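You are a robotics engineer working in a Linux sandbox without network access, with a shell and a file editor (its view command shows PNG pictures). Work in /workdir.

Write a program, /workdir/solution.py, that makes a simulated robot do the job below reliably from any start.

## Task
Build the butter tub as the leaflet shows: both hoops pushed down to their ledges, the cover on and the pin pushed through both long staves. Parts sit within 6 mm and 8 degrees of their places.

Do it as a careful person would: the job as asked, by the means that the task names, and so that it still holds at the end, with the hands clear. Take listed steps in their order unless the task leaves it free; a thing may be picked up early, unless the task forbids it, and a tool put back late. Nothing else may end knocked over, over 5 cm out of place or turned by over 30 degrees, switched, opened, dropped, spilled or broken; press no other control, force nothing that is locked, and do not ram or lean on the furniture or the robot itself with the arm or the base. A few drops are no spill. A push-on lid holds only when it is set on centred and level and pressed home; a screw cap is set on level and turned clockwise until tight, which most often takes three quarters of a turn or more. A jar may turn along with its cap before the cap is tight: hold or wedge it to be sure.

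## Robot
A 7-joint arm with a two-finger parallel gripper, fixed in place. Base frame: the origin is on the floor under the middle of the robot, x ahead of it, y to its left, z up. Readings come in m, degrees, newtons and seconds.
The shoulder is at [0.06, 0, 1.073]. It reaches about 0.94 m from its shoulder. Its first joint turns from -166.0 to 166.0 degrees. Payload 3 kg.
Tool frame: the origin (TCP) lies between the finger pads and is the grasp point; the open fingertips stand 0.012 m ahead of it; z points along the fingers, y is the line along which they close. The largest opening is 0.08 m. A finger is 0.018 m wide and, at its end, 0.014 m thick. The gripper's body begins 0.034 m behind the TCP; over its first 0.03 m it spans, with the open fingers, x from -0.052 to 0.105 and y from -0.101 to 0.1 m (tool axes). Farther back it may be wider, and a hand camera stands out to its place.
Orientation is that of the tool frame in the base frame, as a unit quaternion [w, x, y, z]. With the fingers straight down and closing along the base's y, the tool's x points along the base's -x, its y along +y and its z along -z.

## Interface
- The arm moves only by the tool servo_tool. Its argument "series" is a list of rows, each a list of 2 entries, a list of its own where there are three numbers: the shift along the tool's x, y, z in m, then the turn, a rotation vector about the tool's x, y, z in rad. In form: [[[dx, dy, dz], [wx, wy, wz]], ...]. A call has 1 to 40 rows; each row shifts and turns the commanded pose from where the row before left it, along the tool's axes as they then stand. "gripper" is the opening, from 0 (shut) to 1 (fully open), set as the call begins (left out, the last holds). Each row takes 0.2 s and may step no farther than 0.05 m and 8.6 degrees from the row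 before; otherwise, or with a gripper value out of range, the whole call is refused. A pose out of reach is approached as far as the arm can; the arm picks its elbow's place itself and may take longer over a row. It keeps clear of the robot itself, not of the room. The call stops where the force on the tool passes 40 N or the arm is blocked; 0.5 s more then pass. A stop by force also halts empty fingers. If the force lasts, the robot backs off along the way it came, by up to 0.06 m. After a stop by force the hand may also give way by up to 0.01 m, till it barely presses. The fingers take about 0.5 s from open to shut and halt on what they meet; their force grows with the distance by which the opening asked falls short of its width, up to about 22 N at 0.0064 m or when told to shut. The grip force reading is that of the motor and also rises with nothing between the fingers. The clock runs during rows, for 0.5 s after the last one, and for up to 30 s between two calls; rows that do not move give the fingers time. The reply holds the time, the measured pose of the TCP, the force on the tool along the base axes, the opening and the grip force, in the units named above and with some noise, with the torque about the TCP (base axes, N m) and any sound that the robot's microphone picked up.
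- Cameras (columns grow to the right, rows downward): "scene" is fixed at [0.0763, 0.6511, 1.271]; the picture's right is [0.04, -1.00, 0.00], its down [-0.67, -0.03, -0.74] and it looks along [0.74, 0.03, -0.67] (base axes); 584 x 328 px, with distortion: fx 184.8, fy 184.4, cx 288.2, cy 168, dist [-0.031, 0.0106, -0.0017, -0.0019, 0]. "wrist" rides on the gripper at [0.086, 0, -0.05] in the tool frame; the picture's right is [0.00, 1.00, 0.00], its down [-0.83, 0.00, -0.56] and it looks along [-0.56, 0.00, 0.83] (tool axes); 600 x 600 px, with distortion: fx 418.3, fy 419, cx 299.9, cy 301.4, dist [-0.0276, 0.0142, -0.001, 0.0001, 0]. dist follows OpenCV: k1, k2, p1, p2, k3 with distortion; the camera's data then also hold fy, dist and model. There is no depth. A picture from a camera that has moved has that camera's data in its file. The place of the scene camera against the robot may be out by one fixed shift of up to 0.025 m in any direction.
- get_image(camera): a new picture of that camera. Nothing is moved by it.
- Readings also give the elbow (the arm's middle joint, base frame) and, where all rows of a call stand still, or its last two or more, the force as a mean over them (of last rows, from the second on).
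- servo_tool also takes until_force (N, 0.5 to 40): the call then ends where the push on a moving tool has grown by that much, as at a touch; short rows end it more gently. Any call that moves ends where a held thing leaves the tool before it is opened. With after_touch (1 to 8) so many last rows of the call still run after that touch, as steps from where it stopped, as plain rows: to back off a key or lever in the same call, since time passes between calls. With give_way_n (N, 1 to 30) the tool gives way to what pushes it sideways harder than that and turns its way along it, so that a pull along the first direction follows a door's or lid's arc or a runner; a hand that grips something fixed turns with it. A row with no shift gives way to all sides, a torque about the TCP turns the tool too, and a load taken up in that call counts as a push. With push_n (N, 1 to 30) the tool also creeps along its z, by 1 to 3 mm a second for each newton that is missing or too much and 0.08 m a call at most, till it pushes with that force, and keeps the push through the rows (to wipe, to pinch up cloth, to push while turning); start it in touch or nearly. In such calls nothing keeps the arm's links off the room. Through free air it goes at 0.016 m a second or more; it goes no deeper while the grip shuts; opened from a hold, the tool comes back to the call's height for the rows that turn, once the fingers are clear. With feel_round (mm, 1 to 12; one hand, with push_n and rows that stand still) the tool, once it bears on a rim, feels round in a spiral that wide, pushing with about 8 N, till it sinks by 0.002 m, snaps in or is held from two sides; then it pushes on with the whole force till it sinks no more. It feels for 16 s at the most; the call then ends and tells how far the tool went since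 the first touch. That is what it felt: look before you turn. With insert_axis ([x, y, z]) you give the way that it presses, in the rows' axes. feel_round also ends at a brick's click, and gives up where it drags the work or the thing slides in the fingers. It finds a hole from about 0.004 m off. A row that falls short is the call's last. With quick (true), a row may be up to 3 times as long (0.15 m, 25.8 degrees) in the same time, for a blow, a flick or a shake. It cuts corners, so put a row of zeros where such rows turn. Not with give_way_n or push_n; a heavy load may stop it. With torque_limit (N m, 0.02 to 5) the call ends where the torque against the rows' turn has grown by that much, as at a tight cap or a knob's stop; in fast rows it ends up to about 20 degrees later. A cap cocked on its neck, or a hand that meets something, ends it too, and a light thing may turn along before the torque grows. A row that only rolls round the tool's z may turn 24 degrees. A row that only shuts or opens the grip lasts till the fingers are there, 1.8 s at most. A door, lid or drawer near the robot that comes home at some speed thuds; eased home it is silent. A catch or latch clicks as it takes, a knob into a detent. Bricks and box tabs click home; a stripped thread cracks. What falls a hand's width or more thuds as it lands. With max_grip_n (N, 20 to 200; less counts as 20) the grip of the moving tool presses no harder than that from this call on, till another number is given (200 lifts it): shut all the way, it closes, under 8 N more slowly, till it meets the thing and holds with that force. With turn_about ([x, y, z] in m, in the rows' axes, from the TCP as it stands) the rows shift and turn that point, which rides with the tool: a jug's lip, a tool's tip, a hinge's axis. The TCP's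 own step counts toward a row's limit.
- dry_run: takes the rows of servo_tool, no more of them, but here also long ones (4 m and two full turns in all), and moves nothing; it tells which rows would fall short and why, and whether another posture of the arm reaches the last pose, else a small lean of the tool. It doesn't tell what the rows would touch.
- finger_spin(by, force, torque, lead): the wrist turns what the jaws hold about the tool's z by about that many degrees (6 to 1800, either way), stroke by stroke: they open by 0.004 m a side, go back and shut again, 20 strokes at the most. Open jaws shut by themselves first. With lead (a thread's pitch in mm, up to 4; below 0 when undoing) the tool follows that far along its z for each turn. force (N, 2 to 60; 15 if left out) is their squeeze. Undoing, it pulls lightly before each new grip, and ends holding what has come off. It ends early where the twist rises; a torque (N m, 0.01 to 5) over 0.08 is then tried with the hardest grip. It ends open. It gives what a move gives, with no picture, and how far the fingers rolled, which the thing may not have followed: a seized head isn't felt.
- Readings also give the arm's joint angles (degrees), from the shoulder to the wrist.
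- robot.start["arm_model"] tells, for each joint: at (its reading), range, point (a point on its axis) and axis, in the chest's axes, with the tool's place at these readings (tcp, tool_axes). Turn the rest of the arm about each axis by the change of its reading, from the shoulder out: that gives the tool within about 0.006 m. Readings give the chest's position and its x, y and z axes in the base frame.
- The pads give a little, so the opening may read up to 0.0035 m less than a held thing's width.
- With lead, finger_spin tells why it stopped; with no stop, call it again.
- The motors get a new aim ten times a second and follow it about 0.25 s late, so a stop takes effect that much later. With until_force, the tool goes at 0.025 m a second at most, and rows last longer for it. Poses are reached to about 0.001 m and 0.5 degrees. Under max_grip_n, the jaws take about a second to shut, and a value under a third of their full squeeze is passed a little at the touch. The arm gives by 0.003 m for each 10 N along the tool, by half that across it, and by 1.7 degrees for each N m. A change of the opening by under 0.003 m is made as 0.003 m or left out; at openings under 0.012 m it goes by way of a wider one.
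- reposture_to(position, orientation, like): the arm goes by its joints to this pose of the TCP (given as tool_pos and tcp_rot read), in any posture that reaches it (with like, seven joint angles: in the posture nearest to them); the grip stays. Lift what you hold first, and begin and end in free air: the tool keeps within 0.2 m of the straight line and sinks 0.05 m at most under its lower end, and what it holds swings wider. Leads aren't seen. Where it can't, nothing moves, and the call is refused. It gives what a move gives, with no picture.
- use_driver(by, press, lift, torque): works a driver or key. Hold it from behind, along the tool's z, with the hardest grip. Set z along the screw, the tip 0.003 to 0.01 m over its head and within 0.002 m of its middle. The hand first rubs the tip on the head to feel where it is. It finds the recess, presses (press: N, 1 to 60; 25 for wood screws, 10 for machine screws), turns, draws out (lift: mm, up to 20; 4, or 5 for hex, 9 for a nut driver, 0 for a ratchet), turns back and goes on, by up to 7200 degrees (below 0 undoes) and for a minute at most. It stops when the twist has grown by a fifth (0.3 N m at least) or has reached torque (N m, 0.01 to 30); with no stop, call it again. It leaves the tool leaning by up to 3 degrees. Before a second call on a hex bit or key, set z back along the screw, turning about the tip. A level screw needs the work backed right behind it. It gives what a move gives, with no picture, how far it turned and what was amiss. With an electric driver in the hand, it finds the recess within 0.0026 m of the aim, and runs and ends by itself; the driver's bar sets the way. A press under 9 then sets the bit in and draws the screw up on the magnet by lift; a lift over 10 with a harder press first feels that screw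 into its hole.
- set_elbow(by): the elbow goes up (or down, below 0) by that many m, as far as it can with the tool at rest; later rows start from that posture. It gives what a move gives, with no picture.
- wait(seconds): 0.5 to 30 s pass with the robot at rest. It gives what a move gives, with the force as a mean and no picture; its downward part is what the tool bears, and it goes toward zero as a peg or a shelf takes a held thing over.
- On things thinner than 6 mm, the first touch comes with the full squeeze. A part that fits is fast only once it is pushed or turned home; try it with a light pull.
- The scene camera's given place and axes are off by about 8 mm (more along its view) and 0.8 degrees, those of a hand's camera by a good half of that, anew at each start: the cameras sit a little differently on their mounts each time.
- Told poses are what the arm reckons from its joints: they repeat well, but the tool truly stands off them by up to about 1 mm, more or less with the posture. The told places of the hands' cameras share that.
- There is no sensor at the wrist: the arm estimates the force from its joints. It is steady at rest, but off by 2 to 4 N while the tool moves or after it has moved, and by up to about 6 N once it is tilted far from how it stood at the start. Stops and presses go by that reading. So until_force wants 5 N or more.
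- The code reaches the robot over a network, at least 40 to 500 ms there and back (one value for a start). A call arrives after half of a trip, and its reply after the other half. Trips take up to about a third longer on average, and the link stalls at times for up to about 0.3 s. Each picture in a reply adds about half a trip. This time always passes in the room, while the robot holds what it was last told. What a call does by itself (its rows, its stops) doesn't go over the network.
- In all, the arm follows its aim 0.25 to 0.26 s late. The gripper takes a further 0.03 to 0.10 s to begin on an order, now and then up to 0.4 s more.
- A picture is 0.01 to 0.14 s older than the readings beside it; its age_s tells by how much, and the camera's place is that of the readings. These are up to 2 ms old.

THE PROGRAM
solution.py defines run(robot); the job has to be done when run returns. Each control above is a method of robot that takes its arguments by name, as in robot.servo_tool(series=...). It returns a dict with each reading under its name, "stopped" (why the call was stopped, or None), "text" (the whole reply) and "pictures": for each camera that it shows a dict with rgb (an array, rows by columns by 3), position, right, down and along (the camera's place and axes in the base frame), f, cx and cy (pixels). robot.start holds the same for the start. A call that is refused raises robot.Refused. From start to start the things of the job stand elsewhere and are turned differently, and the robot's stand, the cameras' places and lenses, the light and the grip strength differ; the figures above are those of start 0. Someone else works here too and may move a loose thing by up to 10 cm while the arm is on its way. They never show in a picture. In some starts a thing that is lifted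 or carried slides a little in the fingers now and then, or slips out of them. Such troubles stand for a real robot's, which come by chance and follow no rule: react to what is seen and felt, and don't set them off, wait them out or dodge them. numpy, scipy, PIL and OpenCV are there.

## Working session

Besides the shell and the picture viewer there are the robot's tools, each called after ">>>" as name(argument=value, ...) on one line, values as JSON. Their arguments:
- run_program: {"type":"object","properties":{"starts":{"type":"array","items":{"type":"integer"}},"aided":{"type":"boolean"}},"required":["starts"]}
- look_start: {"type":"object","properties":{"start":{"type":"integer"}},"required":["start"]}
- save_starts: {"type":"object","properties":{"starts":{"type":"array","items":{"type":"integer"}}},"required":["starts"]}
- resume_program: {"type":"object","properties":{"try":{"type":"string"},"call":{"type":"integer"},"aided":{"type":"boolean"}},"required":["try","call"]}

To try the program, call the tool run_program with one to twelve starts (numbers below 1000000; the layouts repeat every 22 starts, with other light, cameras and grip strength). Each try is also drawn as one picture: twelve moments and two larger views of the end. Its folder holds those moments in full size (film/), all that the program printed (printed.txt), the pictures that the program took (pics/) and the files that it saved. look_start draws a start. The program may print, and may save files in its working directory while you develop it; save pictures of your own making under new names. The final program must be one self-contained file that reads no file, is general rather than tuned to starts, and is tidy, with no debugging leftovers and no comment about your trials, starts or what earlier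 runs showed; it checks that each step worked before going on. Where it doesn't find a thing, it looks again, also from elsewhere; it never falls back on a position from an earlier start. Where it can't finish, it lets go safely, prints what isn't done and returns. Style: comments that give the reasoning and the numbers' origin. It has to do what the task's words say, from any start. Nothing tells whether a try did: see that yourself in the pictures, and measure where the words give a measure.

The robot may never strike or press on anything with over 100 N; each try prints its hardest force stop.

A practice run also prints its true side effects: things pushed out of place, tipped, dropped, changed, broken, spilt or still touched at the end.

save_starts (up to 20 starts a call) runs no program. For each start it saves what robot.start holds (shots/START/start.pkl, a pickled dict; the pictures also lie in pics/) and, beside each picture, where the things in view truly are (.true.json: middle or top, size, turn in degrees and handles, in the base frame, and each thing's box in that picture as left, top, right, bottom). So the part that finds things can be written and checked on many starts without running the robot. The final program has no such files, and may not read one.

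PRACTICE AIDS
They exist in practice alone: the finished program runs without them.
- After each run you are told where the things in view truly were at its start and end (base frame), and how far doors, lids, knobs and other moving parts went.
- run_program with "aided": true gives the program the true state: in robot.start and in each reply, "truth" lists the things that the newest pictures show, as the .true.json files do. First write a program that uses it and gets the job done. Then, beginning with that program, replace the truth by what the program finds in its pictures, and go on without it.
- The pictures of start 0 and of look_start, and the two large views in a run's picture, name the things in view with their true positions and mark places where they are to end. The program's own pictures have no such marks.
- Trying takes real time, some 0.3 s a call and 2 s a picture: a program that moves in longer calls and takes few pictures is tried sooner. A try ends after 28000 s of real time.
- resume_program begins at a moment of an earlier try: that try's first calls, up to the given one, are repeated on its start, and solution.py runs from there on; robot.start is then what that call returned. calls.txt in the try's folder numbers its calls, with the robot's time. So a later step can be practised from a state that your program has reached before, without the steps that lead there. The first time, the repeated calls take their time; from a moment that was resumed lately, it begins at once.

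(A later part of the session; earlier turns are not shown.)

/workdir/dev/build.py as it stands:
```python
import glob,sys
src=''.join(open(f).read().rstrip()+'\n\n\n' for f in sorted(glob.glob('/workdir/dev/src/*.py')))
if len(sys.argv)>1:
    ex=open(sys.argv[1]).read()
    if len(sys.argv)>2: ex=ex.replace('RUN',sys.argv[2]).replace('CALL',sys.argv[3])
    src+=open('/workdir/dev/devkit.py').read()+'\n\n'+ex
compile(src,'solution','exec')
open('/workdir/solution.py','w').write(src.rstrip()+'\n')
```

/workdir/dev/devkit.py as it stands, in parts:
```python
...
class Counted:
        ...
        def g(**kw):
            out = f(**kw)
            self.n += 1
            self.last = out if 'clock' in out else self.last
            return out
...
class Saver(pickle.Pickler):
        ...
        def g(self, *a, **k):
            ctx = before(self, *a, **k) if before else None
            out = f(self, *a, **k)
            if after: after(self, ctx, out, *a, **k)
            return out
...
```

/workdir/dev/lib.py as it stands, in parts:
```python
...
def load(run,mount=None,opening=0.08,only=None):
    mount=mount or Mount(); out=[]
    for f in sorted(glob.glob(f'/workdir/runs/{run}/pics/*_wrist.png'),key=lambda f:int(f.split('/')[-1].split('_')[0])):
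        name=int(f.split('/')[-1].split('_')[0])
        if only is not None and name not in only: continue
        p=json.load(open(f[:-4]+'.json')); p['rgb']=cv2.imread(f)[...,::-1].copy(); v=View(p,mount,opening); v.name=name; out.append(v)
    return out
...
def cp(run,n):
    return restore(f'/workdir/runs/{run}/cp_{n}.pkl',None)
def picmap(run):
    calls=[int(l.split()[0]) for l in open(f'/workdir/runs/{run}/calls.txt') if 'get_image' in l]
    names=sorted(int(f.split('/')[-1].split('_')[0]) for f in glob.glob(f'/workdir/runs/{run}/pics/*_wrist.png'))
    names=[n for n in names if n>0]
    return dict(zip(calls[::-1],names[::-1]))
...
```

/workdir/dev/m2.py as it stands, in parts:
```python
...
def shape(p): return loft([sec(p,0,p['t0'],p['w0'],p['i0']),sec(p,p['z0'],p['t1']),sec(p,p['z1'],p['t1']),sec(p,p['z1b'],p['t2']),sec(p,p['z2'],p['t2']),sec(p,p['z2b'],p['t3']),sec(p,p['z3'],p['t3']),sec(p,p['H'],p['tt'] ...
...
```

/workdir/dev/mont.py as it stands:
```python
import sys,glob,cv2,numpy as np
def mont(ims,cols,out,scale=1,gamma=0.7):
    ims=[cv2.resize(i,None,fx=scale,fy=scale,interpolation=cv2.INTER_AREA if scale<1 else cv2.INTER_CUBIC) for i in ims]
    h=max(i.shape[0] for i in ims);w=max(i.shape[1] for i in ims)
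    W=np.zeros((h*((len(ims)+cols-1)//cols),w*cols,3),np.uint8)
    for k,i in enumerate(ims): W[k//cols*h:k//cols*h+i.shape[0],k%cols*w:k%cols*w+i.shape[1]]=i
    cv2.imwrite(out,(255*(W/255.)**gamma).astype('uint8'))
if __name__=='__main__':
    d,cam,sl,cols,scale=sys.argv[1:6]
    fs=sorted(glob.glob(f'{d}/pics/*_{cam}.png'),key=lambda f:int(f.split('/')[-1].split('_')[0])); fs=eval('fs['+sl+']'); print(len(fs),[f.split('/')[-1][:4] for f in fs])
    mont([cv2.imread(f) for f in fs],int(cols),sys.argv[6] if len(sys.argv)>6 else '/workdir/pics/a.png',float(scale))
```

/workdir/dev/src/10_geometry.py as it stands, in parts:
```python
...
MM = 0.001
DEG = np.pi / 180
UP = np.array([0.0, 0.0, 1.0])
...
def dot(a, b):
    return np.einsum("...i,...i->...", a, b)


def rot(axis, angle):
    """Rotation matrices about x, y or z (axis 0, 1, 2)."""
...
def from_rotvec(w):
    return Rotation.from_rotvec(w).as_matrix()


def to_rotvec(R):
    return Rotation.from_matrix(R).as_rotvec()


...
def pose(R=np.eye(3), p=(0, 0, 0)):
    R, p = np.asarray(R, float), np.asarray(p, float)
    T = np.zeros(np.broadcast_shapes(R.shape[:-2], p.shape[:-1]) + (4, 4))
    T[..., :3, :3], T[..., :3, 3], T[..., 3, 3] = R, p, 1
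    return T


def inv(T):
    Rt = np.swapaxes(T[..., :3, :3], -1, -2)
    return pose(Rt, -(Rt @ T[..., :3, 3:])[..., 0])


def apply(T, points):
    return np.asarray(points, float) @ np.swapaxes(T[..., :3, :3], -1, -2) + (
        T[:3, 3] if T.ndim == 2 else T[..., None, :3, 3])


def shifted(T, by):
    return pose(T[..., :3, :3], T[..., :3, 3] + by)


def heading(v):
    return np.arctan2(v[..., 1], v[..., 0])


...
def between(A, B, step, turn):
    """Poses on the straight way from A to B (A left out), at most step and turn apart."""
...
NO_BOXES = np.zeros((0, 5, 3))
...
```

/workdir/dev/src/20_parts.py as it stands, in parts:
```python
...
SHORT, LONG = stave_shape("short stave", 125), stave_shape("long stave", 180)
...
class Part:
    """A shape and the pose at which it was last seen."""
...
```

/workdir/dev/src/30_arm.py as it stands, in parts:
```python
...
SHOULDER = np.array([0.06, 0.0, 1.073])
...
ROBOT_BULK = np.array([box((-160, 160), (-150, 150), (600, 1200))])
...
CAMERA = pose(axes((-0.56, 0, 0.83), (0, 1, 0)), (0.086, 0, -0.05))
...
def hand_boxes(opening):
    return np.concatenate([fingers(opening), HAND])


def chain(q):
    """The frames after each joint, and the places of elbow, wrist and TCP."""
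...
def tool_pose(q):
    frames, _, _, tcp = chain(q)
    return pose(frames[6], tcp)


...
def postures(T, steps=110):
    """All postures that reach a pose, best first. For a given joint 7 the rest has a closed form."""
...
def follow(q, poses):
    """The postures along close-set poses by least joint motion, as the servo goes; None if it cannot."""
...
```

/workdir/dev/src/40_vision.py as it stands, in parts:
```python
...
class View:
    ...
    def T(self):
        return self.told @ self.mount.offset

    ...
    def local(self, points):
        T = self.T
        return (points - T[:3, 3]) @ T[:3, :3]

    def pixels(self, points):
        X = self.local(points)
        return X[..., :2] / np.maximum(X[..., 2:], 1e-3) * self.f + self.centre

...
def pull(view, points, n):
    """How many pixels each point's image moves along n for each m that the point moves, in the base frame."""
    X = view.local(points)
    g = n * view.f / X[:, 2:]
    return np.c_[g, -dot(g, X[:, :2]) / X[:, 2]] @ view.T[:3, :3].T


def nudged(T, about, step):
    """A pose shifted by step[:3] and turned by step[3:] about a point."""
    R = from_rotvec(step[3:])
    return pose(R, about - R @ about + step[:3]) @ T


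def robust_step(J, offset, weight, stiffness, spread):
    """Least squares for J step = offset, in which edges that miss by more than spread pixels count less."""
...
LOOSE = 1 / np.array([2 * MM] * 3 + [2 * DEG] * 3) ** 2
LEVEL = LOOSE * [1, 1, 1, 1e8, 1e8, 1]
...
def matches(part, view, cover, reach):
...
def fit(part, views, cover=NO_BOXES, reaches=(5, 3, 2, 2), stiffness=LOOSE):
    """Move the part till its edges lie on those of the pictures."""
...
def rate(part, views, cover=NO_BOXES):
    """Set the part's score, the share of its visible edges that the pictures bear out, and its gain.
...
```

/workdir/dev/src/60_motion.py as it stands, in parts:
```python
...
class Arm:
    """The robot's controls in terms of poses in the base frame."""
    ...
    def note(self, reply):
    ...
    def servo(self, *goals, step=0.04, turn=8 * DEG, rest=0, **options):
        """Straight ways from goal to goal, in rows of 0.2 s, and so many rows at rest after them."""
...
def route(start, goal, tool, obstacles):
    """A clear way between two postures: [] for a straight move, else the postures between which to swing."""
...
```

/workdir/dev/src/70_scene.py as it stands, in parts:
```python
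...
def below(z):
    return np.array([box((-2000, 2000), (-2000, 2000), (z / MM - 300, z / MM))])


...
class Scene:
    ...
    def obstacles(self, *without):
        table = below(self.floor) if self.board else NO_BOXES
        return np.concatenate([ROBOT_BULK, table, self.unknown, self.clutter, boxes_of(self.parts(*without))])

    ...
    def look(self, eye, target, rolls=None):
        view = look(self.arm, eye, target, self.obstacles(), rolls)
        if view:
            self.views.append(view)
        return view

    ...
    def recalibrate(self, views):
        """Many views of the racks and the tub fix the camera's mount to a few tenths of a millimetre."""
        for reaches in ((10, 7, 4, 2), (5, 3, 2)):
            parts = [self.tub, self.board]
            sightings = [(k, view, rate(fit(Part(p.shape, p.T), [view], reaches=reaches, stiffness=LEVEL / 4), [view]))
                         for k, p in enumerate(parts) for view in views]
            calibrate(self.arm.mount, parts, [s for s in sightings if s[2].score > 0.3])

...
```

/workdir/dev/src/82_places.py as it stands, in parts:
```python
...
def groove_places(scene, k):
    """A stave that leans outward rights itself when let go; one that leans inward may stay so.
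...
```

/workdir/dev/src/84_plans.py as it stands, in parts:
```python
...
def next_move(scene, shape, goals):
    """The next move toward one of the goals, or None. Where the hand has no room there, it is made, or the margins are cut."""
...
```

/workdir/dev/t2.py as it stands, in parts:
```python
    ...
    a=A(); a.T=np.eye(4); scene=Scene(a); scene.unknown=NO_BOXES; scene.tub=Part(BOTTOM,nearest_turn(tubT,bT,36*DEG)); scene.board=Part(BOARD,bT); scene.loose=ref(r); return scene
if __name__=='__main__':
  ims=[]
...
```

View /workdir/pics/a.png

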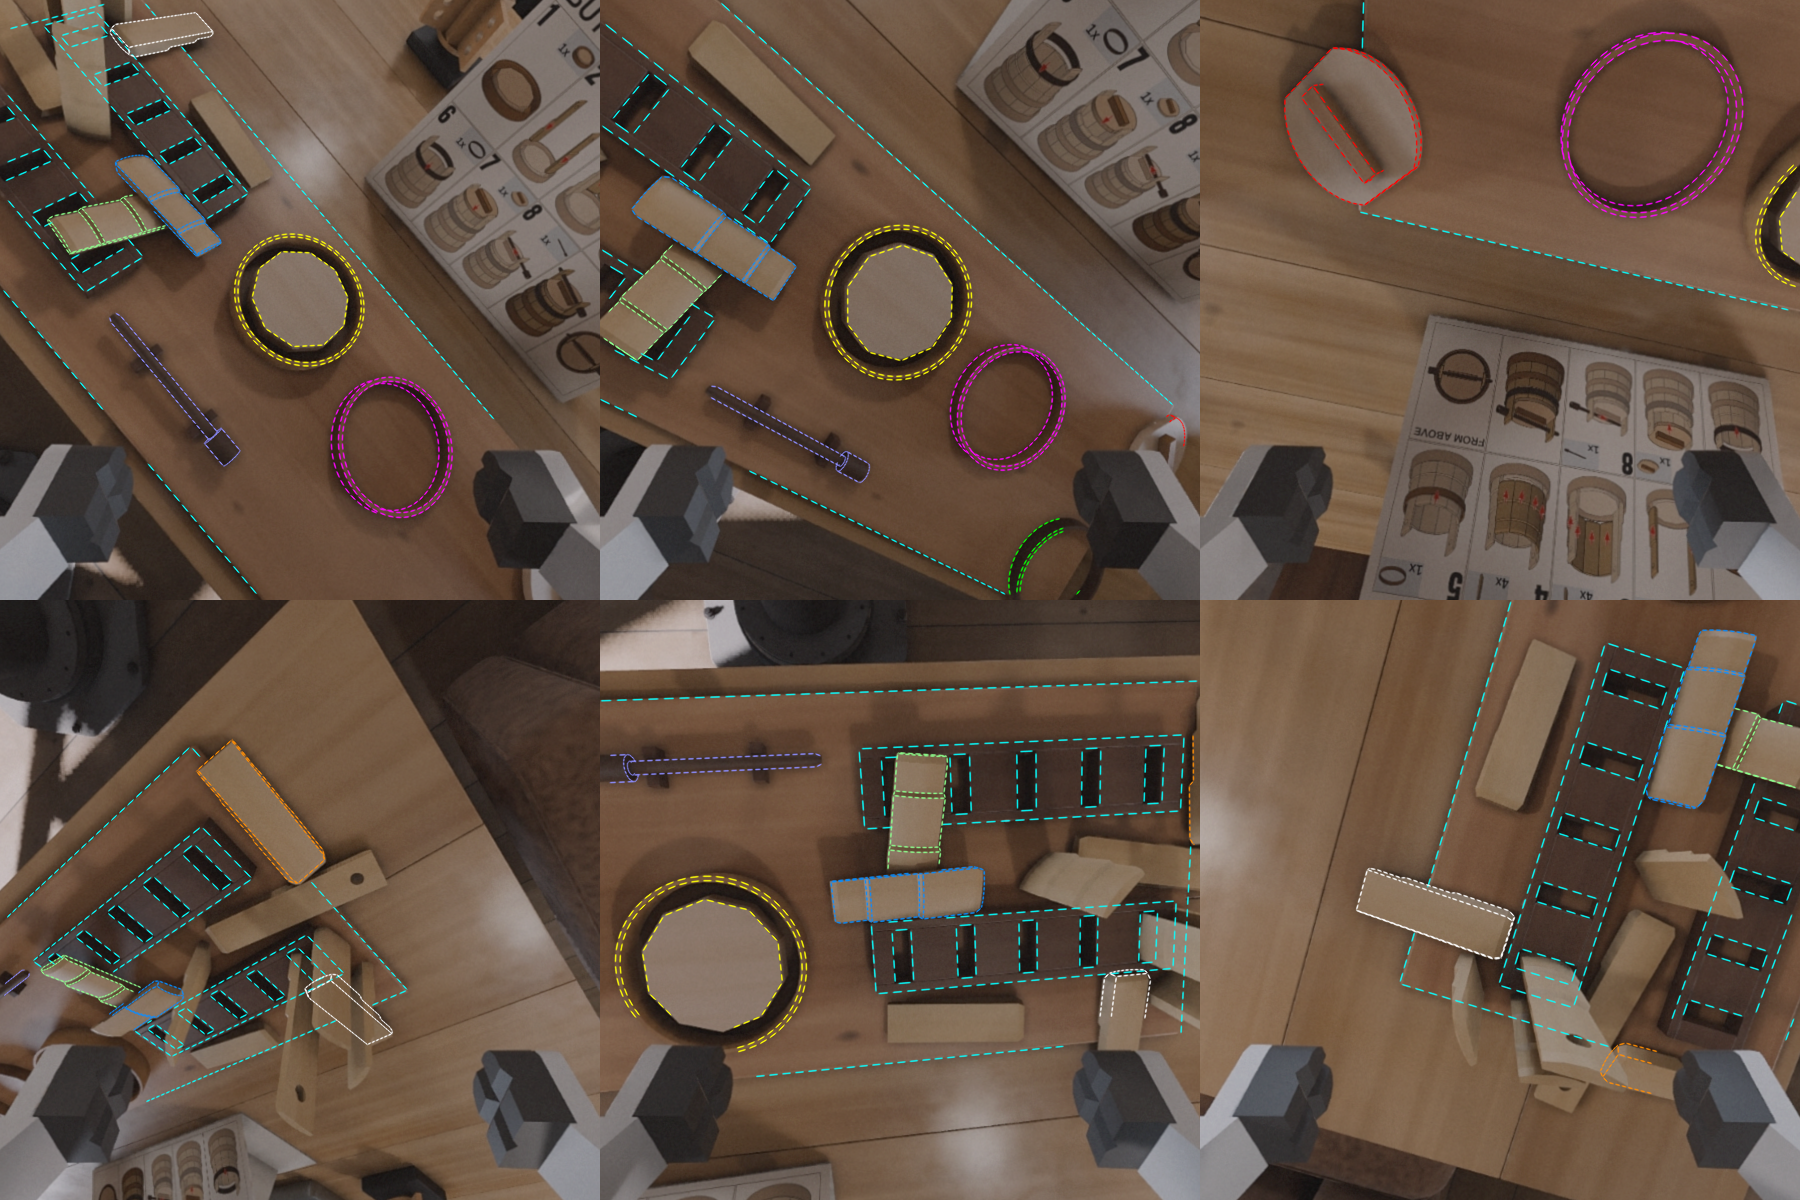

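```bash
cd /workdir/dev; cat > t4.py <<'E'
from lib import *
r='029_start2'; j=cp(r,90); vs=load(r,j.arm.mount); s=j.scene
m=picmap(r); vs=[v for v in vs if v.name<=max(m[c] for c in m if c<=90)]
print(len(vs)); vs=vs[2:]
def show():
    o=j.arm.mount.offset
    print((o[:3,3]*1e3).round(1),(to_rotvec(o[:3,:3])/DEG).round(2),'tub',s.tub.T[:3,3],(heading(s.tub.T[:3,0])/DEG).round(2),'board',s.board.T[:3,3],(heading(s.board.T[:3,0])/DEG).round(2), 'scores %.2f %.2f'%(rate(s.tub,vs).score,rate(s.board,vs).score))
show()
for k in range(3):
    s.recalibrate(vs); show()
for v in vs:
    o=[rate(fit(Part(p.shape,p.T),[v],reaches=(10,7,4,2),stiffness=LEVEL/4),[v]) for p in (s.tub,s.board)]
    print(v.name,*['%.2f %s %.0f'%(a.score,((a.middle-p.middle)*1e3).round(1),a.shown) for a,p in zip(o,(s.tub,s.board))])
E
python t4.py
```

```text
28
[0.3 0.7 4.5] [ 0.38 -0.22 -0.26] tub [0.4553 0.3946 0.7309] -45.25 board [0.4557 0.3946 0.7297] -45.26 scores 0.48 0.42
[-0.4  0.9  4.4] [ 0.42 -0.1  -0.22] tub [0.4552 0.3945 0.7311] -45.26 board [0.4556 0.3944 0.7297] -45.29 scores 0.48 0.42
[-0.4  0.9  4.3] [ 0.42 -0.1  -0.22] tub [0.4552 0.3945 0.7311] -45.24 board [0.4556 0.3944 0.7297] -45.29 scores 0.48 0.43
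[-0.4  0.9  4.3] [ 0.42 -0.1  -0.22] tub [0.4552 0.3945 0.7311] -45.26 board [0.4556 0.3944 0.7297] -45.29 scores 0.48 0.43
7 0.61 [ 0.6 -0.8 -2.5] 1083 0.83 [ 0.7 -1.3 -0.6] 1451
13 0.65 [ 0.8  0.3 -1.2] 1091 0.62 [1.  0.1 0.5] 2942
21 0.64 [-1.4  0.4 -1.9] 1246 0.73 [-1.1  0.1 -0.6] 2351
27 0.72 [-0.2  1.4 -0.2] 1265 0.61 [0.3 1.5 0.4] 2458
34 0.66 [ 0.5  0.6 -0.3] 1396 0.68 [0.7 0.3 0.8] 2293
38 0.66 [ 0.7 -0.2 -1.1] 1371 0.70 [ 0.5 -0.2 -0.4] 2574
42 0.63 [-0.5  0.8 -0.3] 1589 0.82 [-0.6  0.8  0.9] 1259
45 0.63 [-0.8  0.4 -0.5] 1565 0.90 [ 0.  -0.3  0.1] 615
49 0.64 [-2.4  4.4 -6.8] 379 0.72 [-1.   0.1 -0.6] 655
53 0.00 [0. 0. 0.] 0 0.73 [-1.4  0.2 -0.4] 579
56 0.00 [0. 0. 0.] 0 0.51 [ 0.9 -0.3 -1.7] 625
60 0.00 [0. 0. 0.] 0 0.72 [-0.2 -0.2 -0.9] 798
63 0.74 [ 0.5  4.5 -5.7] 308 0.76 [-0.7 -0.3  0.1] 995
67 0.73 [ 0.3  0.4 -0.7] 1020 0.81 [-0.1  0.   0.9] 1166
71 0.65 [ 2.8  3.2 -4. ] 493 0.59 [-1.6  2.4  1.5] 3273
74 0.00 [0. 0. 0.] 0 0.55 [-2.1  2.4  1.2] 2272
78 0.00 [0. 0. 0.] 0 0.58 [-0.7  1.3  2.1] 3024
81 0.00 [0. 0. 0.] 0 0.45 [-0.4  0.3  0. ] 1329
85 0.00 [0. 0. 0.] 0 0.59 [-0.1 -0.4 -0. ] 3067
89 0.85 [ 0.7 -0.5 -1.6] 212 0.58 [ 0.2 -0.1 -0.1] 4251
92 0.71 [ 0.  -0.5 -0.2] 1275 0.63 [ 0.1 -0.5 -0.4] 4226
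96 0.72 [-0.2 -0.6  0.5] 500 0.58 [-1.3 -1.1 -1.3] 3701
99 0.66 [-0.6  0.5  1.3] 918 0.57 [-0.5  0.3  0.3] 3782
103 0.00 [0. 0. 0.] 0 0.58 [-1.2 -0.1  1.1] 3410
106 0.00 [0. 0. 0.] 0 0.56 [-2.4  0.1  2.1] 2161
110 0.67 [-0.1  2.8  1.8] 614 0.45 [0.8 3.6 1.3] 3737
```

```bash
cd /workdir/dev; cat ../runs/029_start2/pics/071_wrist.json | tr -d '\n ' | cut -c1-900; echo; for r in 008_start111 008_start113 008_start128 007_start7; do python -c "
import json;p=json.load(open('/workdir/runs/$r/pics/000_wrist.json'));print({k:p[k] for k in p if k in('f','fy','cx','cy','dist')})"; done; python - <<'E'
import pickle,glob
for f in sorted(glob.glob('/workdir/shots/*/start.pkl'))[:30]:
    d=pickle.load(open(f,'rb')); p=d['pictures']['wrist']; print(f.split('/')[-2],d['chest position'],d['chest axes'][0],d['chest axes'][2],p['f'],p.get('age_s'))
E
sed -n 60,75p ../runs/029_start2/calls.txt
```

```text
{"position":[0.0179,0.3546,1.0397],"right":[-0.7404,0.6719,0.0161],"down":[0.4901,0.5233,0.6971],"along":[0.4599,0.524,-0.7168],"f":418.3,"cx":299.9,"cy":301.4,"fy":419.0,"dist":[-0.0276,0.0142,-0.001,0.0001,0],"model":"radial","age_s":0.03}

{'f': 418.3, 'cx': 299.9, 'cy': 301.4, 'fy': 419.0, 'dist': [-0.0276, 0.0142, -0.001, 0.0001, 0]}
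{'f': 418.3, 'cx': 299.9, 'cy': 301.4, 'fy': 419.0, 'dist': [-0.0276, 0.0142, -0.001, 0.0001, 0]}
{'f': 418.3, 'cx': 299.9, 'cy': 301.4, 'fy': 419.0, 'dist': [-0.0276, 0.0142, -0.001, 0.0001, 0]}
{'f': 418.3, 'cx': 299.9, 'cy': 301.4, 'fy': 419.0, 'dist': [-0.0276, 0.0142, -0.001, 0.0001, 0]}
0 [0.0001, -0.0, 1.0731] [1.0, 0.0002, 0.0] [0.0, 0.0, 1.0] 418.3 0.027
1 [-0.0, 0.0001, 1.0731] [1.0, 0.0, 0.0] [0.0, 0.0, 1.0] 418.3 0.04
10 [0.0, 0.0002, 1.073] [1.0, 0.0002, 0.0] [0.0, 0.0, 1.0] 418.3 0.046
11 [-0.0001, -0.0, 1.0729] [1.0, 0.0002, 0.0] [0.0, 0.0, 1.0] 418.3 0.083
12 [-0.0003, 0.0001, 1.073] [1.0, 0.0002, 0.0] [0.0, 0.0, 1.0] 418.3 0.02
13 [-0.0, -0.0001, 1.0731] [1.0, 0.0, 0.0] [0.0, 0.0, 1.0] 418.3 0.051
14 [0.0001, 0.0, 1.0731] [1.0, 0.0002, 0.0] [0.0, 0.0, 1.0] 418.3 0.088
15 [-0.0, -0.0, 1.0731] [1.0, 0.0, 0.0] [0.0, 0.0, 1.0] 418.3 0.096
16 [0.0001, -0.0, 1.073] [1.0, 0.0, 0.0] [0.0, 0.0, 1.0] 418.3 0.085
17 [-0.0002, -0.0, 1.073] [1.0, 0.0, 0.0] [0.0, 0.0, 1.0] 418.3 0.017
18 [0.0001, 0.0, 1.073] [1.0, 0.0, 0.0] [0.0, 0.0, 1.0] 418.3 0.031
19 [0.0, -0.0, 1.0731] [1.0, 0.0002, 0.0] [0.0, 0.0, 1.0] 418.3 0.023
2 [-0.0, 0.0, 1.0732] [1.0, 0.0002, 0.0] [0.0, 0.0, 1.0] 418.3 0.036
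20 [-0.0001, 0.0, 1.0731] [1.0, 0.0, 0.0] [0.0, 0.0, 1.0] 418.3 0.106
21 [-0.0002, 0.0001, 1.073] [1.0, 0.0002, 0.0] [0.0, 0.0, 1.0] 418.3 0.027
22 [-0.0001, 0.0, 1.0729] [1.0, 0.0002, 0.0] [0.0, 0.0, 1.0] 418.3 0.013
23 [0.0, -0.0, 1.073] [1.0, 0.0002, 0.0] [0.0, 0.0, 1.0] 418.3 0.101
24 [0.0, -0.0002, 1.0728] [1.0, 0.0, 0.0] [0.0, 0.0, 1.0] 418.3 0.047
25 [0.0, 0.0, 1.0729] [1.0, 0.0002, 0.0] [0.0, 0.0, 1.0] 418.3 0.084
3 [-0.0002, -0.0001, 1.0729] [1.0, 0.0002, 0.0] [0.0, 0.0, 1.0] 418.3 0.018
4 [0.0001, -0.0, 1.0732] [1.0, 0.0002, 0.0] [0.0, 0.0, 1.0] 418.3 0.11
44 [-0.0, -0.0001, 1.073] [1.0, 0.0002, 0.0] [0.0, 0.0, 1.0] 418.3 0.029
45 [-0.0, 0.0, 1.0728] [1.0, 0.0, 0.0] [0.0, 0.0, 1.0] 418.3 0.094
5 [-0.0001, -0.0, 1.073] [1.0, 0.0002, 0.0] [0.0, 0.0, 1.0] 418.3 0.035
6 [-0.0001, -0.0001, 1.0729] [1.0, 0.0002, 0.0] [0.0, 0.0, 1.0] 418.3 0.035
7 [-0.0, -0.0, 1.073] [1.0, 0.0, 0.0] [0.0, 0.0, 1.0] 418.3 0.124
8 [0.0, 0.0, 1.073] [1.0, 0.0, 0.0] [0.0, 0.0, 1.0] 418.3 0.097
9 [0.0002, -0.0001, 1.0729] [1.0, 0.0002, 0.0] [0.0, 0.0, 1.0] 418.3 0.082
60 86.2 s get_image
61 89.1 s reposture_to
62 90.2 s servo_tool
63 90.5 s get_image
64 92.7 s servo_tool
65 93.8 s servo_tool
66 94.1 s get_image
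67 96.0 s servo_tool
68 97.1 s servo_tool
69 97.4 s get_image
70 99.4 s servo_tool
71 100.5 s servo_tool
72 100.8 s get_image
73 102.6 s servo_tool
74 103.7 s servo_tool
75 104.0 s get_image
```

```bash
cd /workdir/dev; cat > t4.py <<'E'
from lib import *
def axes_of(q):
    frames,elbow,wrist,tcp=chain(q)
    return np.array([F[:,2-k%2] for k,F in enumerate(frames)]),np.array([SHOULDER,SHOULDER,SHOULDER,elbow,wrist,wrist,tcp])
def bundle(r,n,joints,sag=False):
    j=cp(r,n); s=j.scene; mount=j.arm.mount; vs=load(r,mount)
    m=picmap(r); vs=[v for v in vs if v.name<=max(m[c] for c in m if c<=n)][2:]
    for v in vs:
        v.told0=v.told; q=postures(v.told@inv(CAMERA)); v.q=q[0] if len(q) else None
    vs=[v for v in vs if v.q is not None]
    parts=[s.tub,s.board]; d=np.zeros(7); N=12+6+7
    for it in range(4):
        marks=[]
        for k,p in enumerate(parts):
            for v in vs:
                own=rate(fit(Part(p.shape,p.T),[v],reaches=(7,4,2),stiffness=LOOSE/4),[v])
                f=matches(own,v,NO_BOXES,2)
                if f and own.score>0.3:
                    i,P,nn,off,cl,_=f; marks.append((k,v,i,nn,dot(v.pixels(P),nn)+off,cl))
        for spread in (5,1.5,0.7):
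            rows=[]
            for k,v,i,nn,mark,cl in marks:
                P=apply(parts[k].T,parts[k].shape.points[i]); g=pull(v,P,nn); own=g@v.T[:3,:3]
                row=np.zeros((len(g),N+2)); row[:,6*k:6*k+6]=np.c_[g,np.cross(P-parts[k].middle,g)]
                row[:,12:18]=np.c_[-own,-np.cross(v.local(P),own)]
                a,o=axes_of(v.q)
                row[:,18:25]=-dot(np.cross(a,P[:,None]-o),g[:,None])*joints
                row[:,-2:]=np.c_[mark-dot(v.pixels(P),nn),cl]; rows.append(row)
            pr=np.zeros((13,N+2)); sc=0.25/np.r_[np.repeat([4*MM,0.5*DEG],3),np.full(7,0.1*DEG)]
            e=np.r_[mount.offset[:3,3],to_rotvec(mount.offset[:3,:3]),d]
            pr[:,12:]=np.c_[np.diag(sc),-sc*e,np.full(13,12)]
            R=np.concatenate(rows+[pr])
            st,H=robust_step(R[:,:-2],R[:,-2],R[:,-1],np.r_[np.tile(LEVEL,2),LOOSE,np.full(7,LOOSE[-1])]/100,spread)
            for k,p in enumerate(parts): p.T=nudged(p.T,p.middle,st[6*k:6*k+6])
            mount.offset=mount.offset@pose(from_rotvec(st[15:18]),st[12:15]); d=d+st[18:]
            for v in vs: v.told=tool_pose(v.q+d)@inv(tool_pose(v.q))@v.told0
    o=mount.offset; res=np.abs(R[:-13,-2])[R[:-13,-1]>0.7]
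    print(r,joints,(o[:3,3]*1e3).round(1),(to_rotvec(o[:3,:3])/DEG).round(2),(d/DEG).round(2),'tub',s.tub.T[:3,3],(heading(s.tub.T[:3,0])/DEG).round(2),'board',s.board.T[:3,3],'scores %.2f %.2f'%(rate(s.tub,vs).score,rate(s.board,vs).score),'res %.2f'%np.median(res))
    return vs,s
if __name__=='__main__':
  for r,n in (('029_start2',90),('029_start0',90),('029_start1',84),('029_start3',90)):
    for jn in (0,1): bundle(r,n,jn)
E
python t4.py
```

```text
029_start2 0 [-0.4  0.9  4.3] [ 0.42 -0.1  -0.22] [0. 0. 0. 0. 0. 0. 0.] tub [0.4552 0.3945 0.7311] -45.24 board [0.4556 0.3944 0.7297] scores 0.48 0.43 res 0.69
029_start2 1 [-0.8 -0.2  4.5] [ 0.29 -0.12 -0.66] [-0.   -0.02  0.12  0.06  0.36  0.02 -0.01] tub [0.4525 0.3964 0.7299] -44.98 board [0.4528 0.3963 0.7296] scores 0.67 0.61 res 0.26
029_start0 0 [-0.9  0.5  3.1] [-0.26  0.13  0.04] [0. 0. 0. 0. 0. 0. 0.] tub [0.5935 0.2546 0.73  ] -44.95 board [0.5939 0.2545 0.7298] scores 0.65 0.52 res 0.34
029_start0 1 [-0.9  0.7  3.2] [-0.24  0.12  0.12] [-0.    0.02 -0.03 -0.03 -0.06  0.01  0.  ] tub [0.5938 0.254  0.7302] -45.02 board [0.5943 0.2539 0.7298] scores 0.65 0.53 res 0.34
029_start1 0 [3.8 4.3 4. ] [-0.06  0.29  0.36] [0. 0. 0. 0. 0. 0. 0.] tub [0.3466 0.4302 0.7296] -45.03 board [0.3466 0.4301 0.7296] scores 0.74 0.66 res 0.24
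029_start1 1 [3.7 4.3 4.1] [-0.05  0.31  0.35] [ 0.   -0.01  0.05  0.07  0.01 -0.09  0.01] tub [0.3461 0.4305 0.7289] -44.99 board [0.3462 0.4304 0.729 ] scores 0.74 0.66 res 0.23
029_start3 0 [-1.  -0.7 -1.1] [-0.24 -0.02 -0.46] [0. 0. 0. 0. 0. 0. 0.] tub [0.5934 0.326  0.7298] -44.91 board [0.5935 0.3259 0.7299] scores 0.68 0.56 res 0.29
029_start3 1 [-0.8 -0.7 -1. ] [-0.23 -0.04 -0.4 ] [-0.    0.03 -0.03 -0.02 -0.04 -0.04 -0.01] tub [0.5939 0.3257 0.7295] -44.99 board [0.5939 0.3256 0.7296] scores 0.70 0.58 res 0.25
```

```bash
cd /workdir/dev; cat > t5.py <<'E'
from lib import *
for n in (598,607,609,610,611):
    j=cp('029_start1',n); s=j.scene; print(n,(j.arm.q/DEG).round(0),j.arm.T[:3,3],j.arm.T[:3,2])
    goals=groove_places(s,6); mv=next_move(s,SHORT,goals); h=mv.plan[0]
    print('   q_empty',(h.q_empty/DEG).round(0),tool_pose(h.q_empty)[:3,3],tool_pose(h.q_empty)[:3,2])
    st=route(j.arm.q,h.q_empty,hand_boxes(0.047),s.obstacles())
    print('   ',[((x/DEG).round(0),tool_pose(x)[:3,3]) for x in st])
E
python t5.py; grep -n "refused" ../runs/029_start1/calls.txt | head -3
```

```text
598 [ 40.  13. -11. 123.  53.  79.  31.] [0.4135 0.3614 0.9727] [-0.6193  0.5189 -0.5893]
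   q_empty [159.  53. -48. 113. -20.  28. 109.] [-0.1043  0.6035  0.8063] [ 0.5984  0.3899 -0.6999]
    [(array([ 40.,  -2., -13., 110.,  48.,  96.,  51.]), array([0.4128, 0.3612, 1.1919])), (array([159.,  45., -49., 115., -26.,  32., 110.]), array([-0.104 ,  0.6034,  0.8562]))]
607 [119.  32. -18. 112.   9.  32.  94.] [-0.0506  0.6238  0.8436] [ 0.0627  0.0986 -0.9931]
   q_empty [149.  46. -41. 113. -18.  27. 102.] [-0.0956  0.6099  0.8111] [ 0.5028  0.3196 -0.8032]
    []
609 [116.  35.  -9. 111. -42.  36. 119.] [-0.0844  0.6139  0.8193] [ 0.416   0.2472 -0.8752]
   q_empty [149.  46. -41. 113. -18.  27. 102.] [-0.0956  0.6099  0.8111] [ 0.5029  0.3193 -0.8032]
    [(array([116.,  35.,  -9., 111., -42.,  36., 119.]), array([-0.084 ,  0.6137,  0.8189])), (array([152.,  40., -44., 115., -19.,  31., 100.]), array([-0.0954,  0.6097,  0.8609]))]
610 [116.  35.  -9. 111. -42.  36. 119.] [-0.0845  0.6139  0.8193] [ 0.4163  0.2468 -0.8751]
   q_empty [149.  46. -41. 113. -18.  27. 102.] [-0.0956  0.6099  0.8111] [ 0.5027  0.3195 -0.8032]
    [(array([116.,  35.,  -9., 111., -42.,  36., 119.]), array([-0.084 ,  0.6137,  0.8188])), (array([152.,  40., -44., 115., -19.,  31., 100.]), array([-0.0954,  0.6096,  0.8609]))]
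611 [116.  35.  -9. 111. -42.  36. 119.] [-0.0845  0.6139  0.8193] [ 0.4163  0.2468 -0.8751]
   q_empty [149.  46. -41. 113. -18.  27. 102.] [-0.0956  0.6099  0.8111] [ 0.5028  0.3195 -0.8032]
    [(array([116.,  35.,  -9., 111., -42.,  36., 119.]), array([-0.084 ,  0.6137,  0.8188])), (array([152.,  40., -44., 115., -19.,  31., 100.]), array([-0.0954,  0.6096,  0.8609]))]
```

```bash
cd /workdir/dev; cat ex/res.py; cat > ex/rp.py <<'E'
def run(robot):
    arm = Arm(robot)
    def rp(q, dz=0):
        q = np.array(q) * DEG; T = shifted(tool_pose(q), dz * UP)
        if dz: q = follow(q, between(tool_pose(q), T, 0.02, 1))[-1]
        x, y, z, w = Rotation.from_matrix(T[:3, :3]).as_quat().tolist()
        try:
            r = robot.reposture_to(position=T[:3, 3].tolist(), orientation=[w, x, y, z], like=(q / DEG).tolist()); arm.note(r); arm.aim = arm.T
            print('ok', (q / DEG).round(0), '->', r['joint angles'], T[:3, 3])
        except robot.Refused as e: print('refused', (q / DEG).round(0), T[:3, 3], e)
    print(robot.start['joint angles'])
    rp([116, 35, -9, 111, -42, 36, 115])
    rp([120, 35, -13, 111, -39, 35, 110])
    rp([152, 40, -44, 115, -19, 31, 100])
    rp([152, 40, -44, 115, -19, 31, 100], 0.05)
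    arm.servo(shifted(arm.T, 0.1 * UP)); print((arm.q / DEG).round(0), arm.T[:3, 3])
    rp([152, 40, -44, 115, -19, 31, 100], 0.12)
    rp([152, 40, -44, 115, -19, 31, 100], 0.05)
    rp([152, 40, -44, 115, -19, 31, 100])
    rp([159, 45, -49, 115, -26, 32, 110], 0.1)
    rp([159, 45, -49, 115, -26, 32, 110])
    rp([140, 30, -30, 115, -19, 31, 100], 0.05)
    rp([130, 30, -20, 115, -19, 31, 100], 0.05)
E
python build.py ex/rp.py
```

```text
def run(robot):
    robot = Counted(robot, CALL); trace(robot)
    job = restore('/workdir/runs/RUN/cp_CALL.pkl', robot); scene = job.scene
    scene.views = []; job.arm.aim = np.eye(4); job.arm.note(robot.start)
    n = [0]; rec = Job.recover
    def limited(j):
        n[0] += 1; rec(j)
        if n[0] > int(os.environ.get('STEPS', 9)): raise KeyboardInterrupt
    Job.recover = limited
    try: job.build()
    except KeyboardInterrupt: pass
    job.hand.withdraw()
    print([w for w, _ in job.steps_left()])
    print([(x['name'], x['centre'], x['tilt']) for x in robot.last.get('truth', []) if 'stave' not in x['name']])
```

>>> resume_program(try="029_start1", call=609, aided=true)

```text
start 1: the program ran to its end; ended at 1036 s after 12 calls; force stops 0; side effects: none; picture: runs/030_start1/film.png
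truly, at the start (base frame, m): long stave middle [0.029, 0.752, 0.725], turned -12.0 degrees; short stave middle [0.191, 0.496, 0.736], turned -82.0 degrees; short stave middle [-0.018, 0.654, 0.753], turned 100.0 degrees; short stave middle [0.234, 0.662, 0.736], turned -149.0 degrees; short stave middle [0.089, 0.553, 0.775], turned -16.0 degrees; long stave middle [0.183, 0.736, 0.735], turned -95.0 degrees; short stave middle [0.056, 0.596, 0.784], turned 10.0 degrees; short stave middle [0.012, 0.56, 0.794], turned -45.0 degrees; short stave middle [-0.099, 0.669, 0.732], turned 135.0 degrees; short stave middle [0.271, 0.613, 0.792], turned -123.0 degrees; light hoop middle [0.516, 0.314, 0.738], turned -51.0 degrees; dark hoop middle [0.484, 0.103, 0.738], turned -45.0 degrees; tub cover middle [0.612, 0.202, 0.746], turned -45.0 degrees; locking pin middle [0.276, 0.266, 0.737], turned 83.0 degrees; tub bottom middle [0.346, 0.431, 0.744], turned -45.0 degrees; stave board middle [0.311, 0.396, 0.736], turned -45.0 degrees
truly, at the end (base frame, m): long stave middle [0.149, 0.438, 0.82], turned 135.0 degrees; short stave middle [0.191, 0.471, 0.736], turned 4.0 degrees; short stave middle [-0.021, 0.659, 0.746], turned 31.0 degrees; short stave middle [0.14, 0.444, 0.813], turned -44.0 degrees; short stave middle [0.099, 0.583, 0.737], turned 145.0 degrees; long stave middle [0.306, 0.472, 0.825], turned 136.0 degrees; short stave middle [0.403, 0.458, 0.797], turned 27.0 degrees; short stave middle [0.408, 0.42, 0.797], turned -9.0 degrees; short stave middle [-0.1, 0.668, 0.733], turned 122.0 degrees; short stave middle [0.337, 0.493, 0.798], turned 99.0 degrees; light hoop middle [0.516, 0.313, 0.738], turned -51.0 degrees; dark hoop middle [0.485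, 0.102, 0.738], turned -45.0 degrees; tub cover middle [0.612, 0.201, 0.746], turned -45.0 degrees; locking pin middle [0.039, 0.456, 0.738], turned -45.0 degrees
[116.1, 35.0, -9.3, 110.7, -41.7, 35.7, 118.9]
refused [116.  35.  -9. 111. -42.  36. 115.] [-0.0854  0.6104  0.8173] it found no way there; nothing moved
refused [120.  35. -13. 111. -39.  35. 110.] [-0.0889  0.6134  0.8232] it found no way there; nothing moved
refused [152.  40. -44. 115. -19.  31. 100.] [-0.0979  0.6074  0.8572] it found no way there; nothing moved
refused [154.  34. -46. 116. -21.  36.  99.] [-0.0979  0.6074  0.9072] it found no way there; nothing moved
[115.  24.  -7. 112. -38.  45. 112.] [-0.0844  0.6138  0.9194]
refused [156.  25. -48. 114. -26.  44.  97.] [-0.0979  0.6074  0.9772] it found no way there; nothing moved
refused [154.  34. -46. 116. -21.  36.  99.] [-0.0979  0.6074  0.9072] it found no way there; nothing moved
refused [152.  40. -44. 115. -19.  31. 100.] [-0.0979  0.6074  0.8572] it found no way there; nothing moved
refused [159.  30. -49. 115. -35.  43. 109.] [-0.105   0.6024  0.953 ] it found no way there; nothing moved
refused [159.  45. -49. 115. -26.  32. 110.] [-0.105   0.6024  0.853 ] it found no way there; nothing moved
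refused [141.  24. -31. 115. -20.  36.  98.] [-0.138   0.605   0.9352] it found no way there; nothing moved
refused [131.  24. -20. 115. -19.  36.  98.] [-0.1363  0.5972  0.9103] it found no way there; nothing moved
```

View /workdir/runs/030_start1/film.png

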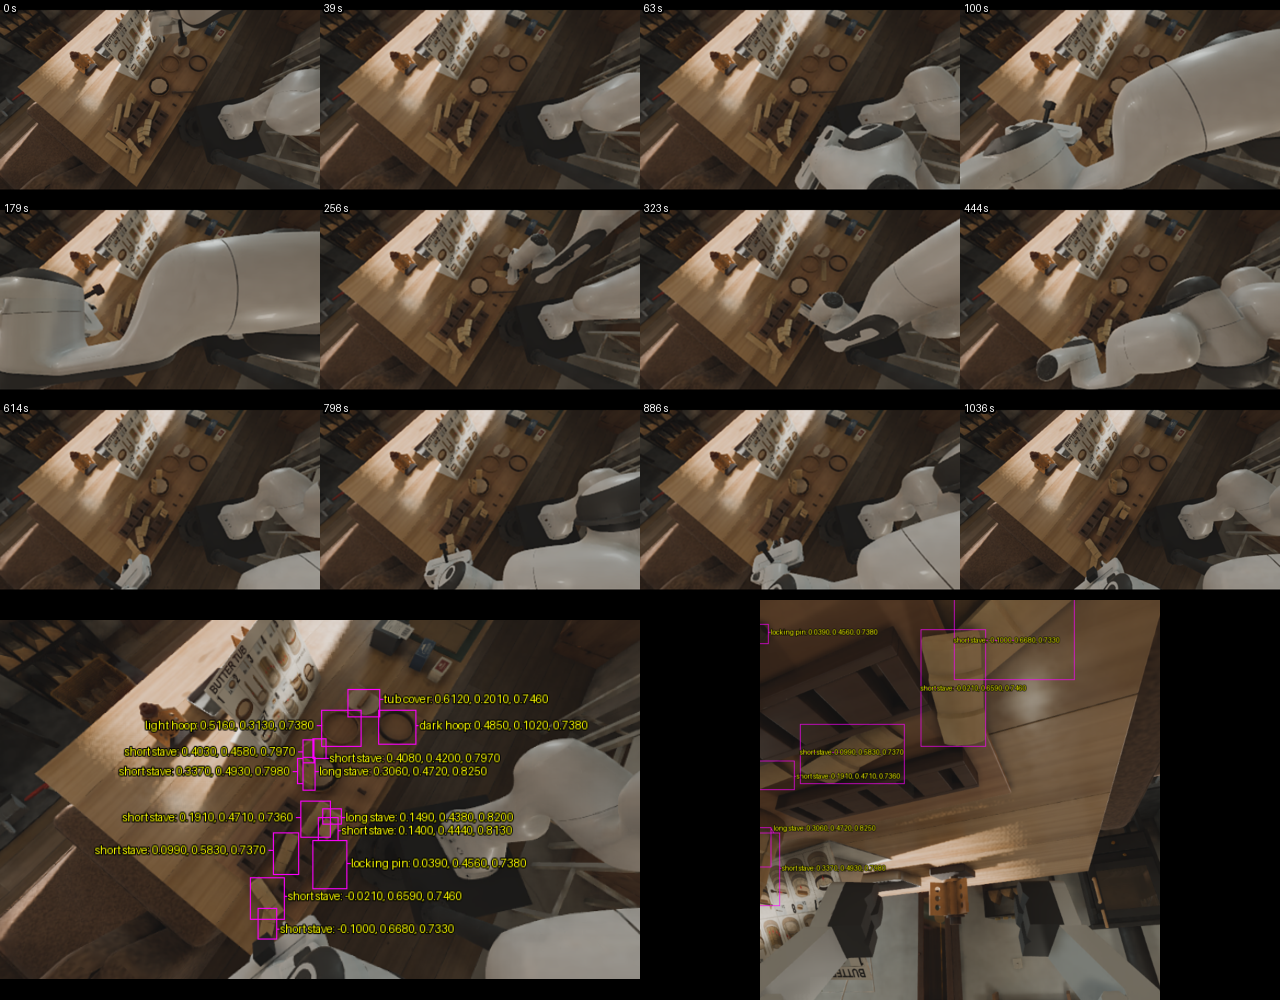

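```bash
cd /workdir/dev; cat > t5.py <<'E'
from lib import *
for s in range(22):
    d=pickle.load(open(f'/workdir/shots/{s}/start.pkl','rb')); p=d['pictures']['scene']; print(s,np.round(p['position'],2),end=' | ')
print()
q=np.array([116,35,-9,111,-42,36,119])*DEG
print(chain(q)[1:])
E
python t5.py
```

```text
0 [0.08 0.65 1.27] | 1 [0.06 0.5  1.42] | 2 [0.39 0.64 1.44] | 3 [0.4  0.49 1.28] | 4 [0.07 0.65 1.29] | 5 [0.07 0.65 1.26] | 6 [ 0.21 -0.47  1.43] | 7 [0.4  0.64 1.28] | 8 [ 0.41 -0.47  1.41] | 9 [0.39 0.64 1.44] | 10 [0.07 0.65 1.29] | 11 [0.4  0.65 1.28] | 12 [0.39 0.63 1.29] | 13 [0.39 0.47 1.46] | 14 [ 0.38 -0.48  1.45] | 15 [0.4  0.5  1.42] | 16 [0.4  0.49 1.4 ] | 17 [0.06 0.5  1.28] | 18 [0.22 0.64 1.42] | 19 [0.39 0.63 1.4 ] | 20 [0.4  0.64 1.28] | 21 [0.39 0.64 1.4 ] | 
(array([-0.0371,  0.2286,  1.2851]), array([-0.105 ,  0.5061,  1.0156]), array([-0.0854,  0.6104,  0.8173]))
```

```bash
cd /workdir/dev; python - <<'E'
s=open('ex/rp.py').read()
s=s[:s.index("    print(robot.start")]+'''
    def here(d=(0, 0, 0, 0, 0, 0, -6)): rp(arm.q / DEG + d)
    here((0, 0, 0, 0, 0, 0, -30))
    arm.servo(shifted(arm.T, 0.1 * UP)); here(); here((-20, 0, 0, 0, 0, 0, 0))
    arm.servo(shifted(arm.T, 0.1 * UP)); here()
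    arm.servo(arm.T @ pose(rot(2, -40 * DEG))); here()
    for k in range(3):
        arm.servo(pose(rot(2, -8 * DEG)) @ arm.T); here()
    rp([156, 25, -48, 114, -26, 44, 97], 0.05)
    rp([156, 25, -48, 114, -26, 44, 97])
    rp([141, 24, -31, 115, -20, 36, 98])
    rp([131, 24, -20, 115, -19, 36, 98])
    rp([131, 24, -20, 115, -19, 36, 60])
    rp([115, 24, -7, 112, -38, 45, 60])
    rp([115, 24, -7, 112, -38, 45, 100])
'''
open('ex/rp.py','w').write(s)
E
python build.py ex/rp.py
```

```text
(no output)
```

>>> resume_program(try="029_start1", call=609, aided=true)

```text
start 1: the program ran to its end; ended at 1061 s after 21 calls; force stops 0; side effects: none; picture: runs/031_start1/film.png
truly, at the start (base frame, m): long stave middle [0.029, 0.752, 0.725], turned -12.0 degrees; short stave middle [0.191, 0.496, 0.736], turned -82.0 degrees; short stave middle [-0.018, 0.654, 0.753], turned 100.0 degrees; short stave middle [0.234, 0.662, 0.736], turned -149.0 degrees; short stave middle [0.089, 0.553, 0.775], turned -16.0 degrees; long stave middle [0.183, 0.736, 0.735], turned -95.0 degrees; short stave middle [0.056, 0.596, 0.784], turned 10.0 degrees; short stave middle [0.012, 0.56, 0.794], turned -45.0 degrees; short stave middle [-0.099, 0.669, 0.732], turned 135.0 degrees; short stave middle [0.271, 0.613, 0.792], turned -123.0 degrees; light hoop middle [0.516, 0.314, 0.738], turned -51.0 degrees; dark hoop middle [0.484, 0.103, 0.738], turned -45.0 degrees; tub cover middle [0.612, 0.202, 0.746], turned -45.0 degrees; locking pin middle [0.276, 0.266, 0.737], turned 83.0 degrees; tub bottom middle [0.346, 0.431, 0.744], turned -45.0 degrees; stave board middle [0.311, 0.396, 0.736], turned -45.0 degrees
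truly, at the end (base frame, m): long stave middle [0.149, 0.438, 0.82], turned 135.0 degrees; short stave middle [0.191, 0.471, 0.736], turned 4.0 degrees; short stave middle [-0.021, 0.659, 0.746], turned 31.0 degrees; short stave middle [0.14, 0.444, 0.813], turned -44.0 degrees; short stave middle [0.099, 0.583, 0.737], turned 145.0 degrees; long stave middle [0.306, 0.472, 0.825], turned 136.0 degrees; short stave middle [0.403, 0.458, 0.797], turned 27.0 degrees; short stave middle [0.408, 0.42, 0.797], turned -9.0 degrees; short stave middle [-0.1, 0.668, 0.733], turned 122.0 degrees; short stave middle [0.337, 0.493, 0.798], turned 99.0 degrees; light hoop middle [0.516, 0.313, 0.738], turned -51.0 degrees; dark hoop middle [0.485, 0.102, 0.738], turned -45.0 degrees; tub cover middle [0.612, 0.201, 0.746], turned -45.0 degrees; locking pin middle [0.039, 0.456, 0.738], turned -45.0 degrees
ok [116.  35.  -9. 111. -42.  36.  89.] -> [114.0, 34.8, -7.1, 110.6, -43.4, 36.2, 89.5] [-0.0853  0.6138  0.8198]
ok [112.  24.  -4. 112. -39.  45.  76.] -> [111.6, 23.5, -3.4, 112.1, -39.6, 45.1, 76.5] [-0.0848  0.6139  0.9195]
ok [ 92.  24.  -3. 112. -40.  45.  76.] -> [90.7, 23.5, -2.3, 112.0, -40.3, 45.5, 76.9] [0.1341 0.627  0.9205]
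ok [ 90.  15.   0. 109. -35.  55.  63.] -> [88.9, 14.9, 0.7, 109.5, -35.6, 54.9, 63.4] [0.1338 0.6265 1.021 ]
ok [ 85.  15.   5. 109. -37.  56.  18.] -> [84.4, 15.0, 5.5, 109.3, -36.6, 55.8, 18.2] [0.1339 0.6262 1.0208]
ok [ 79.  14.   2. 111. -36.  55.  12.] -> [78.6, 13.5, 3.1, 111.3, -36.3, 54.9, 12.1] [0.2193 0.6018 1.0211]
ok [ 73.  12.   0. 113. -35.  54.   6.] -> [72.7, 12.4, 0.5, 113.0, -35.6, 54.2, 6.2] [0.3009 0.5658 1.0203]
ok [ 68.  11.  -3. 115. -35.  53.  -0.] -> [67.0, 11.0, -2.2, 115.1, -35.4, 52.9, -0.4] [0.3758 0.5191 1.0204]
refused [157.  20. -48. 112. -29.  50.  96.] [-0.0994  0.6087  1.0319] it found no way there; nothing moved
refused [156.  25. -48. 114. -26.  44.  97.] [-0.0994  0.6087  0.9819] it found no way there; nothing moved
refused [141.  24. -31. 115. -20.  36.  98.] [-0.1369  0.6053  0.9369] it found no way there; nothing moved
refused [131.  24. -20. 115. -19.  36.  98.] [-0.1461  0.5963  0.9138] it found no way there; nothing moved
refused [131.  24. -20. 115. -19.  36.  60.] [-0.1461  0.5963  0.9138] it found no way there; nothing moved
ok [115.  24.  -7. 112. -38.  45.  60.] -> [113.1, 24.0, -4.8, 111.7, -39.3, 45.9, 60.9] [-0.0837  0.6139  0.9176]
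ok [115.  24.  -7. 112. -38.  45. 100.] -> [116.7, 24.0, -8.9, 112.1, -37.0, 44.5, 99.4] [-0.0837  0.6139  0.9176]
```

```bash
cd /workdir/dev; python - <<'E'
s=open('ex/rp.py').read()
s=s[:s.index("    def here")]+'''
    arm.servo(shifted(arm.T, 0.15 * UP))
    rp([80, -10, 0, 95, 0, 95, 40])
    for a in (110, 120, 130, 145, 160): rp([a, -10, 0, 95, 0, 95, 40])
    for a in (110, 120, 130, 145): rp([a, 15, -20, 95, 0, 70, 40])
    rp([90, -10, 0, 95, 0, 95, 40])
    ob = np.concatenate([ROBOT_BULK, below(0.95)])
    look(arm, np.array([0.25, 0.55, 1.2]), np.array([-0.3, 0.3, 1.1]), ob)
    look(arm, np.array([0.2, 0.5, 1.25]), np.array([-0.3, 0.6, 1.0]), ob)
'''
open('ex/rp.py','w').write(s)
E
python build.py ex/rp.py
```

```text
(no output)
```

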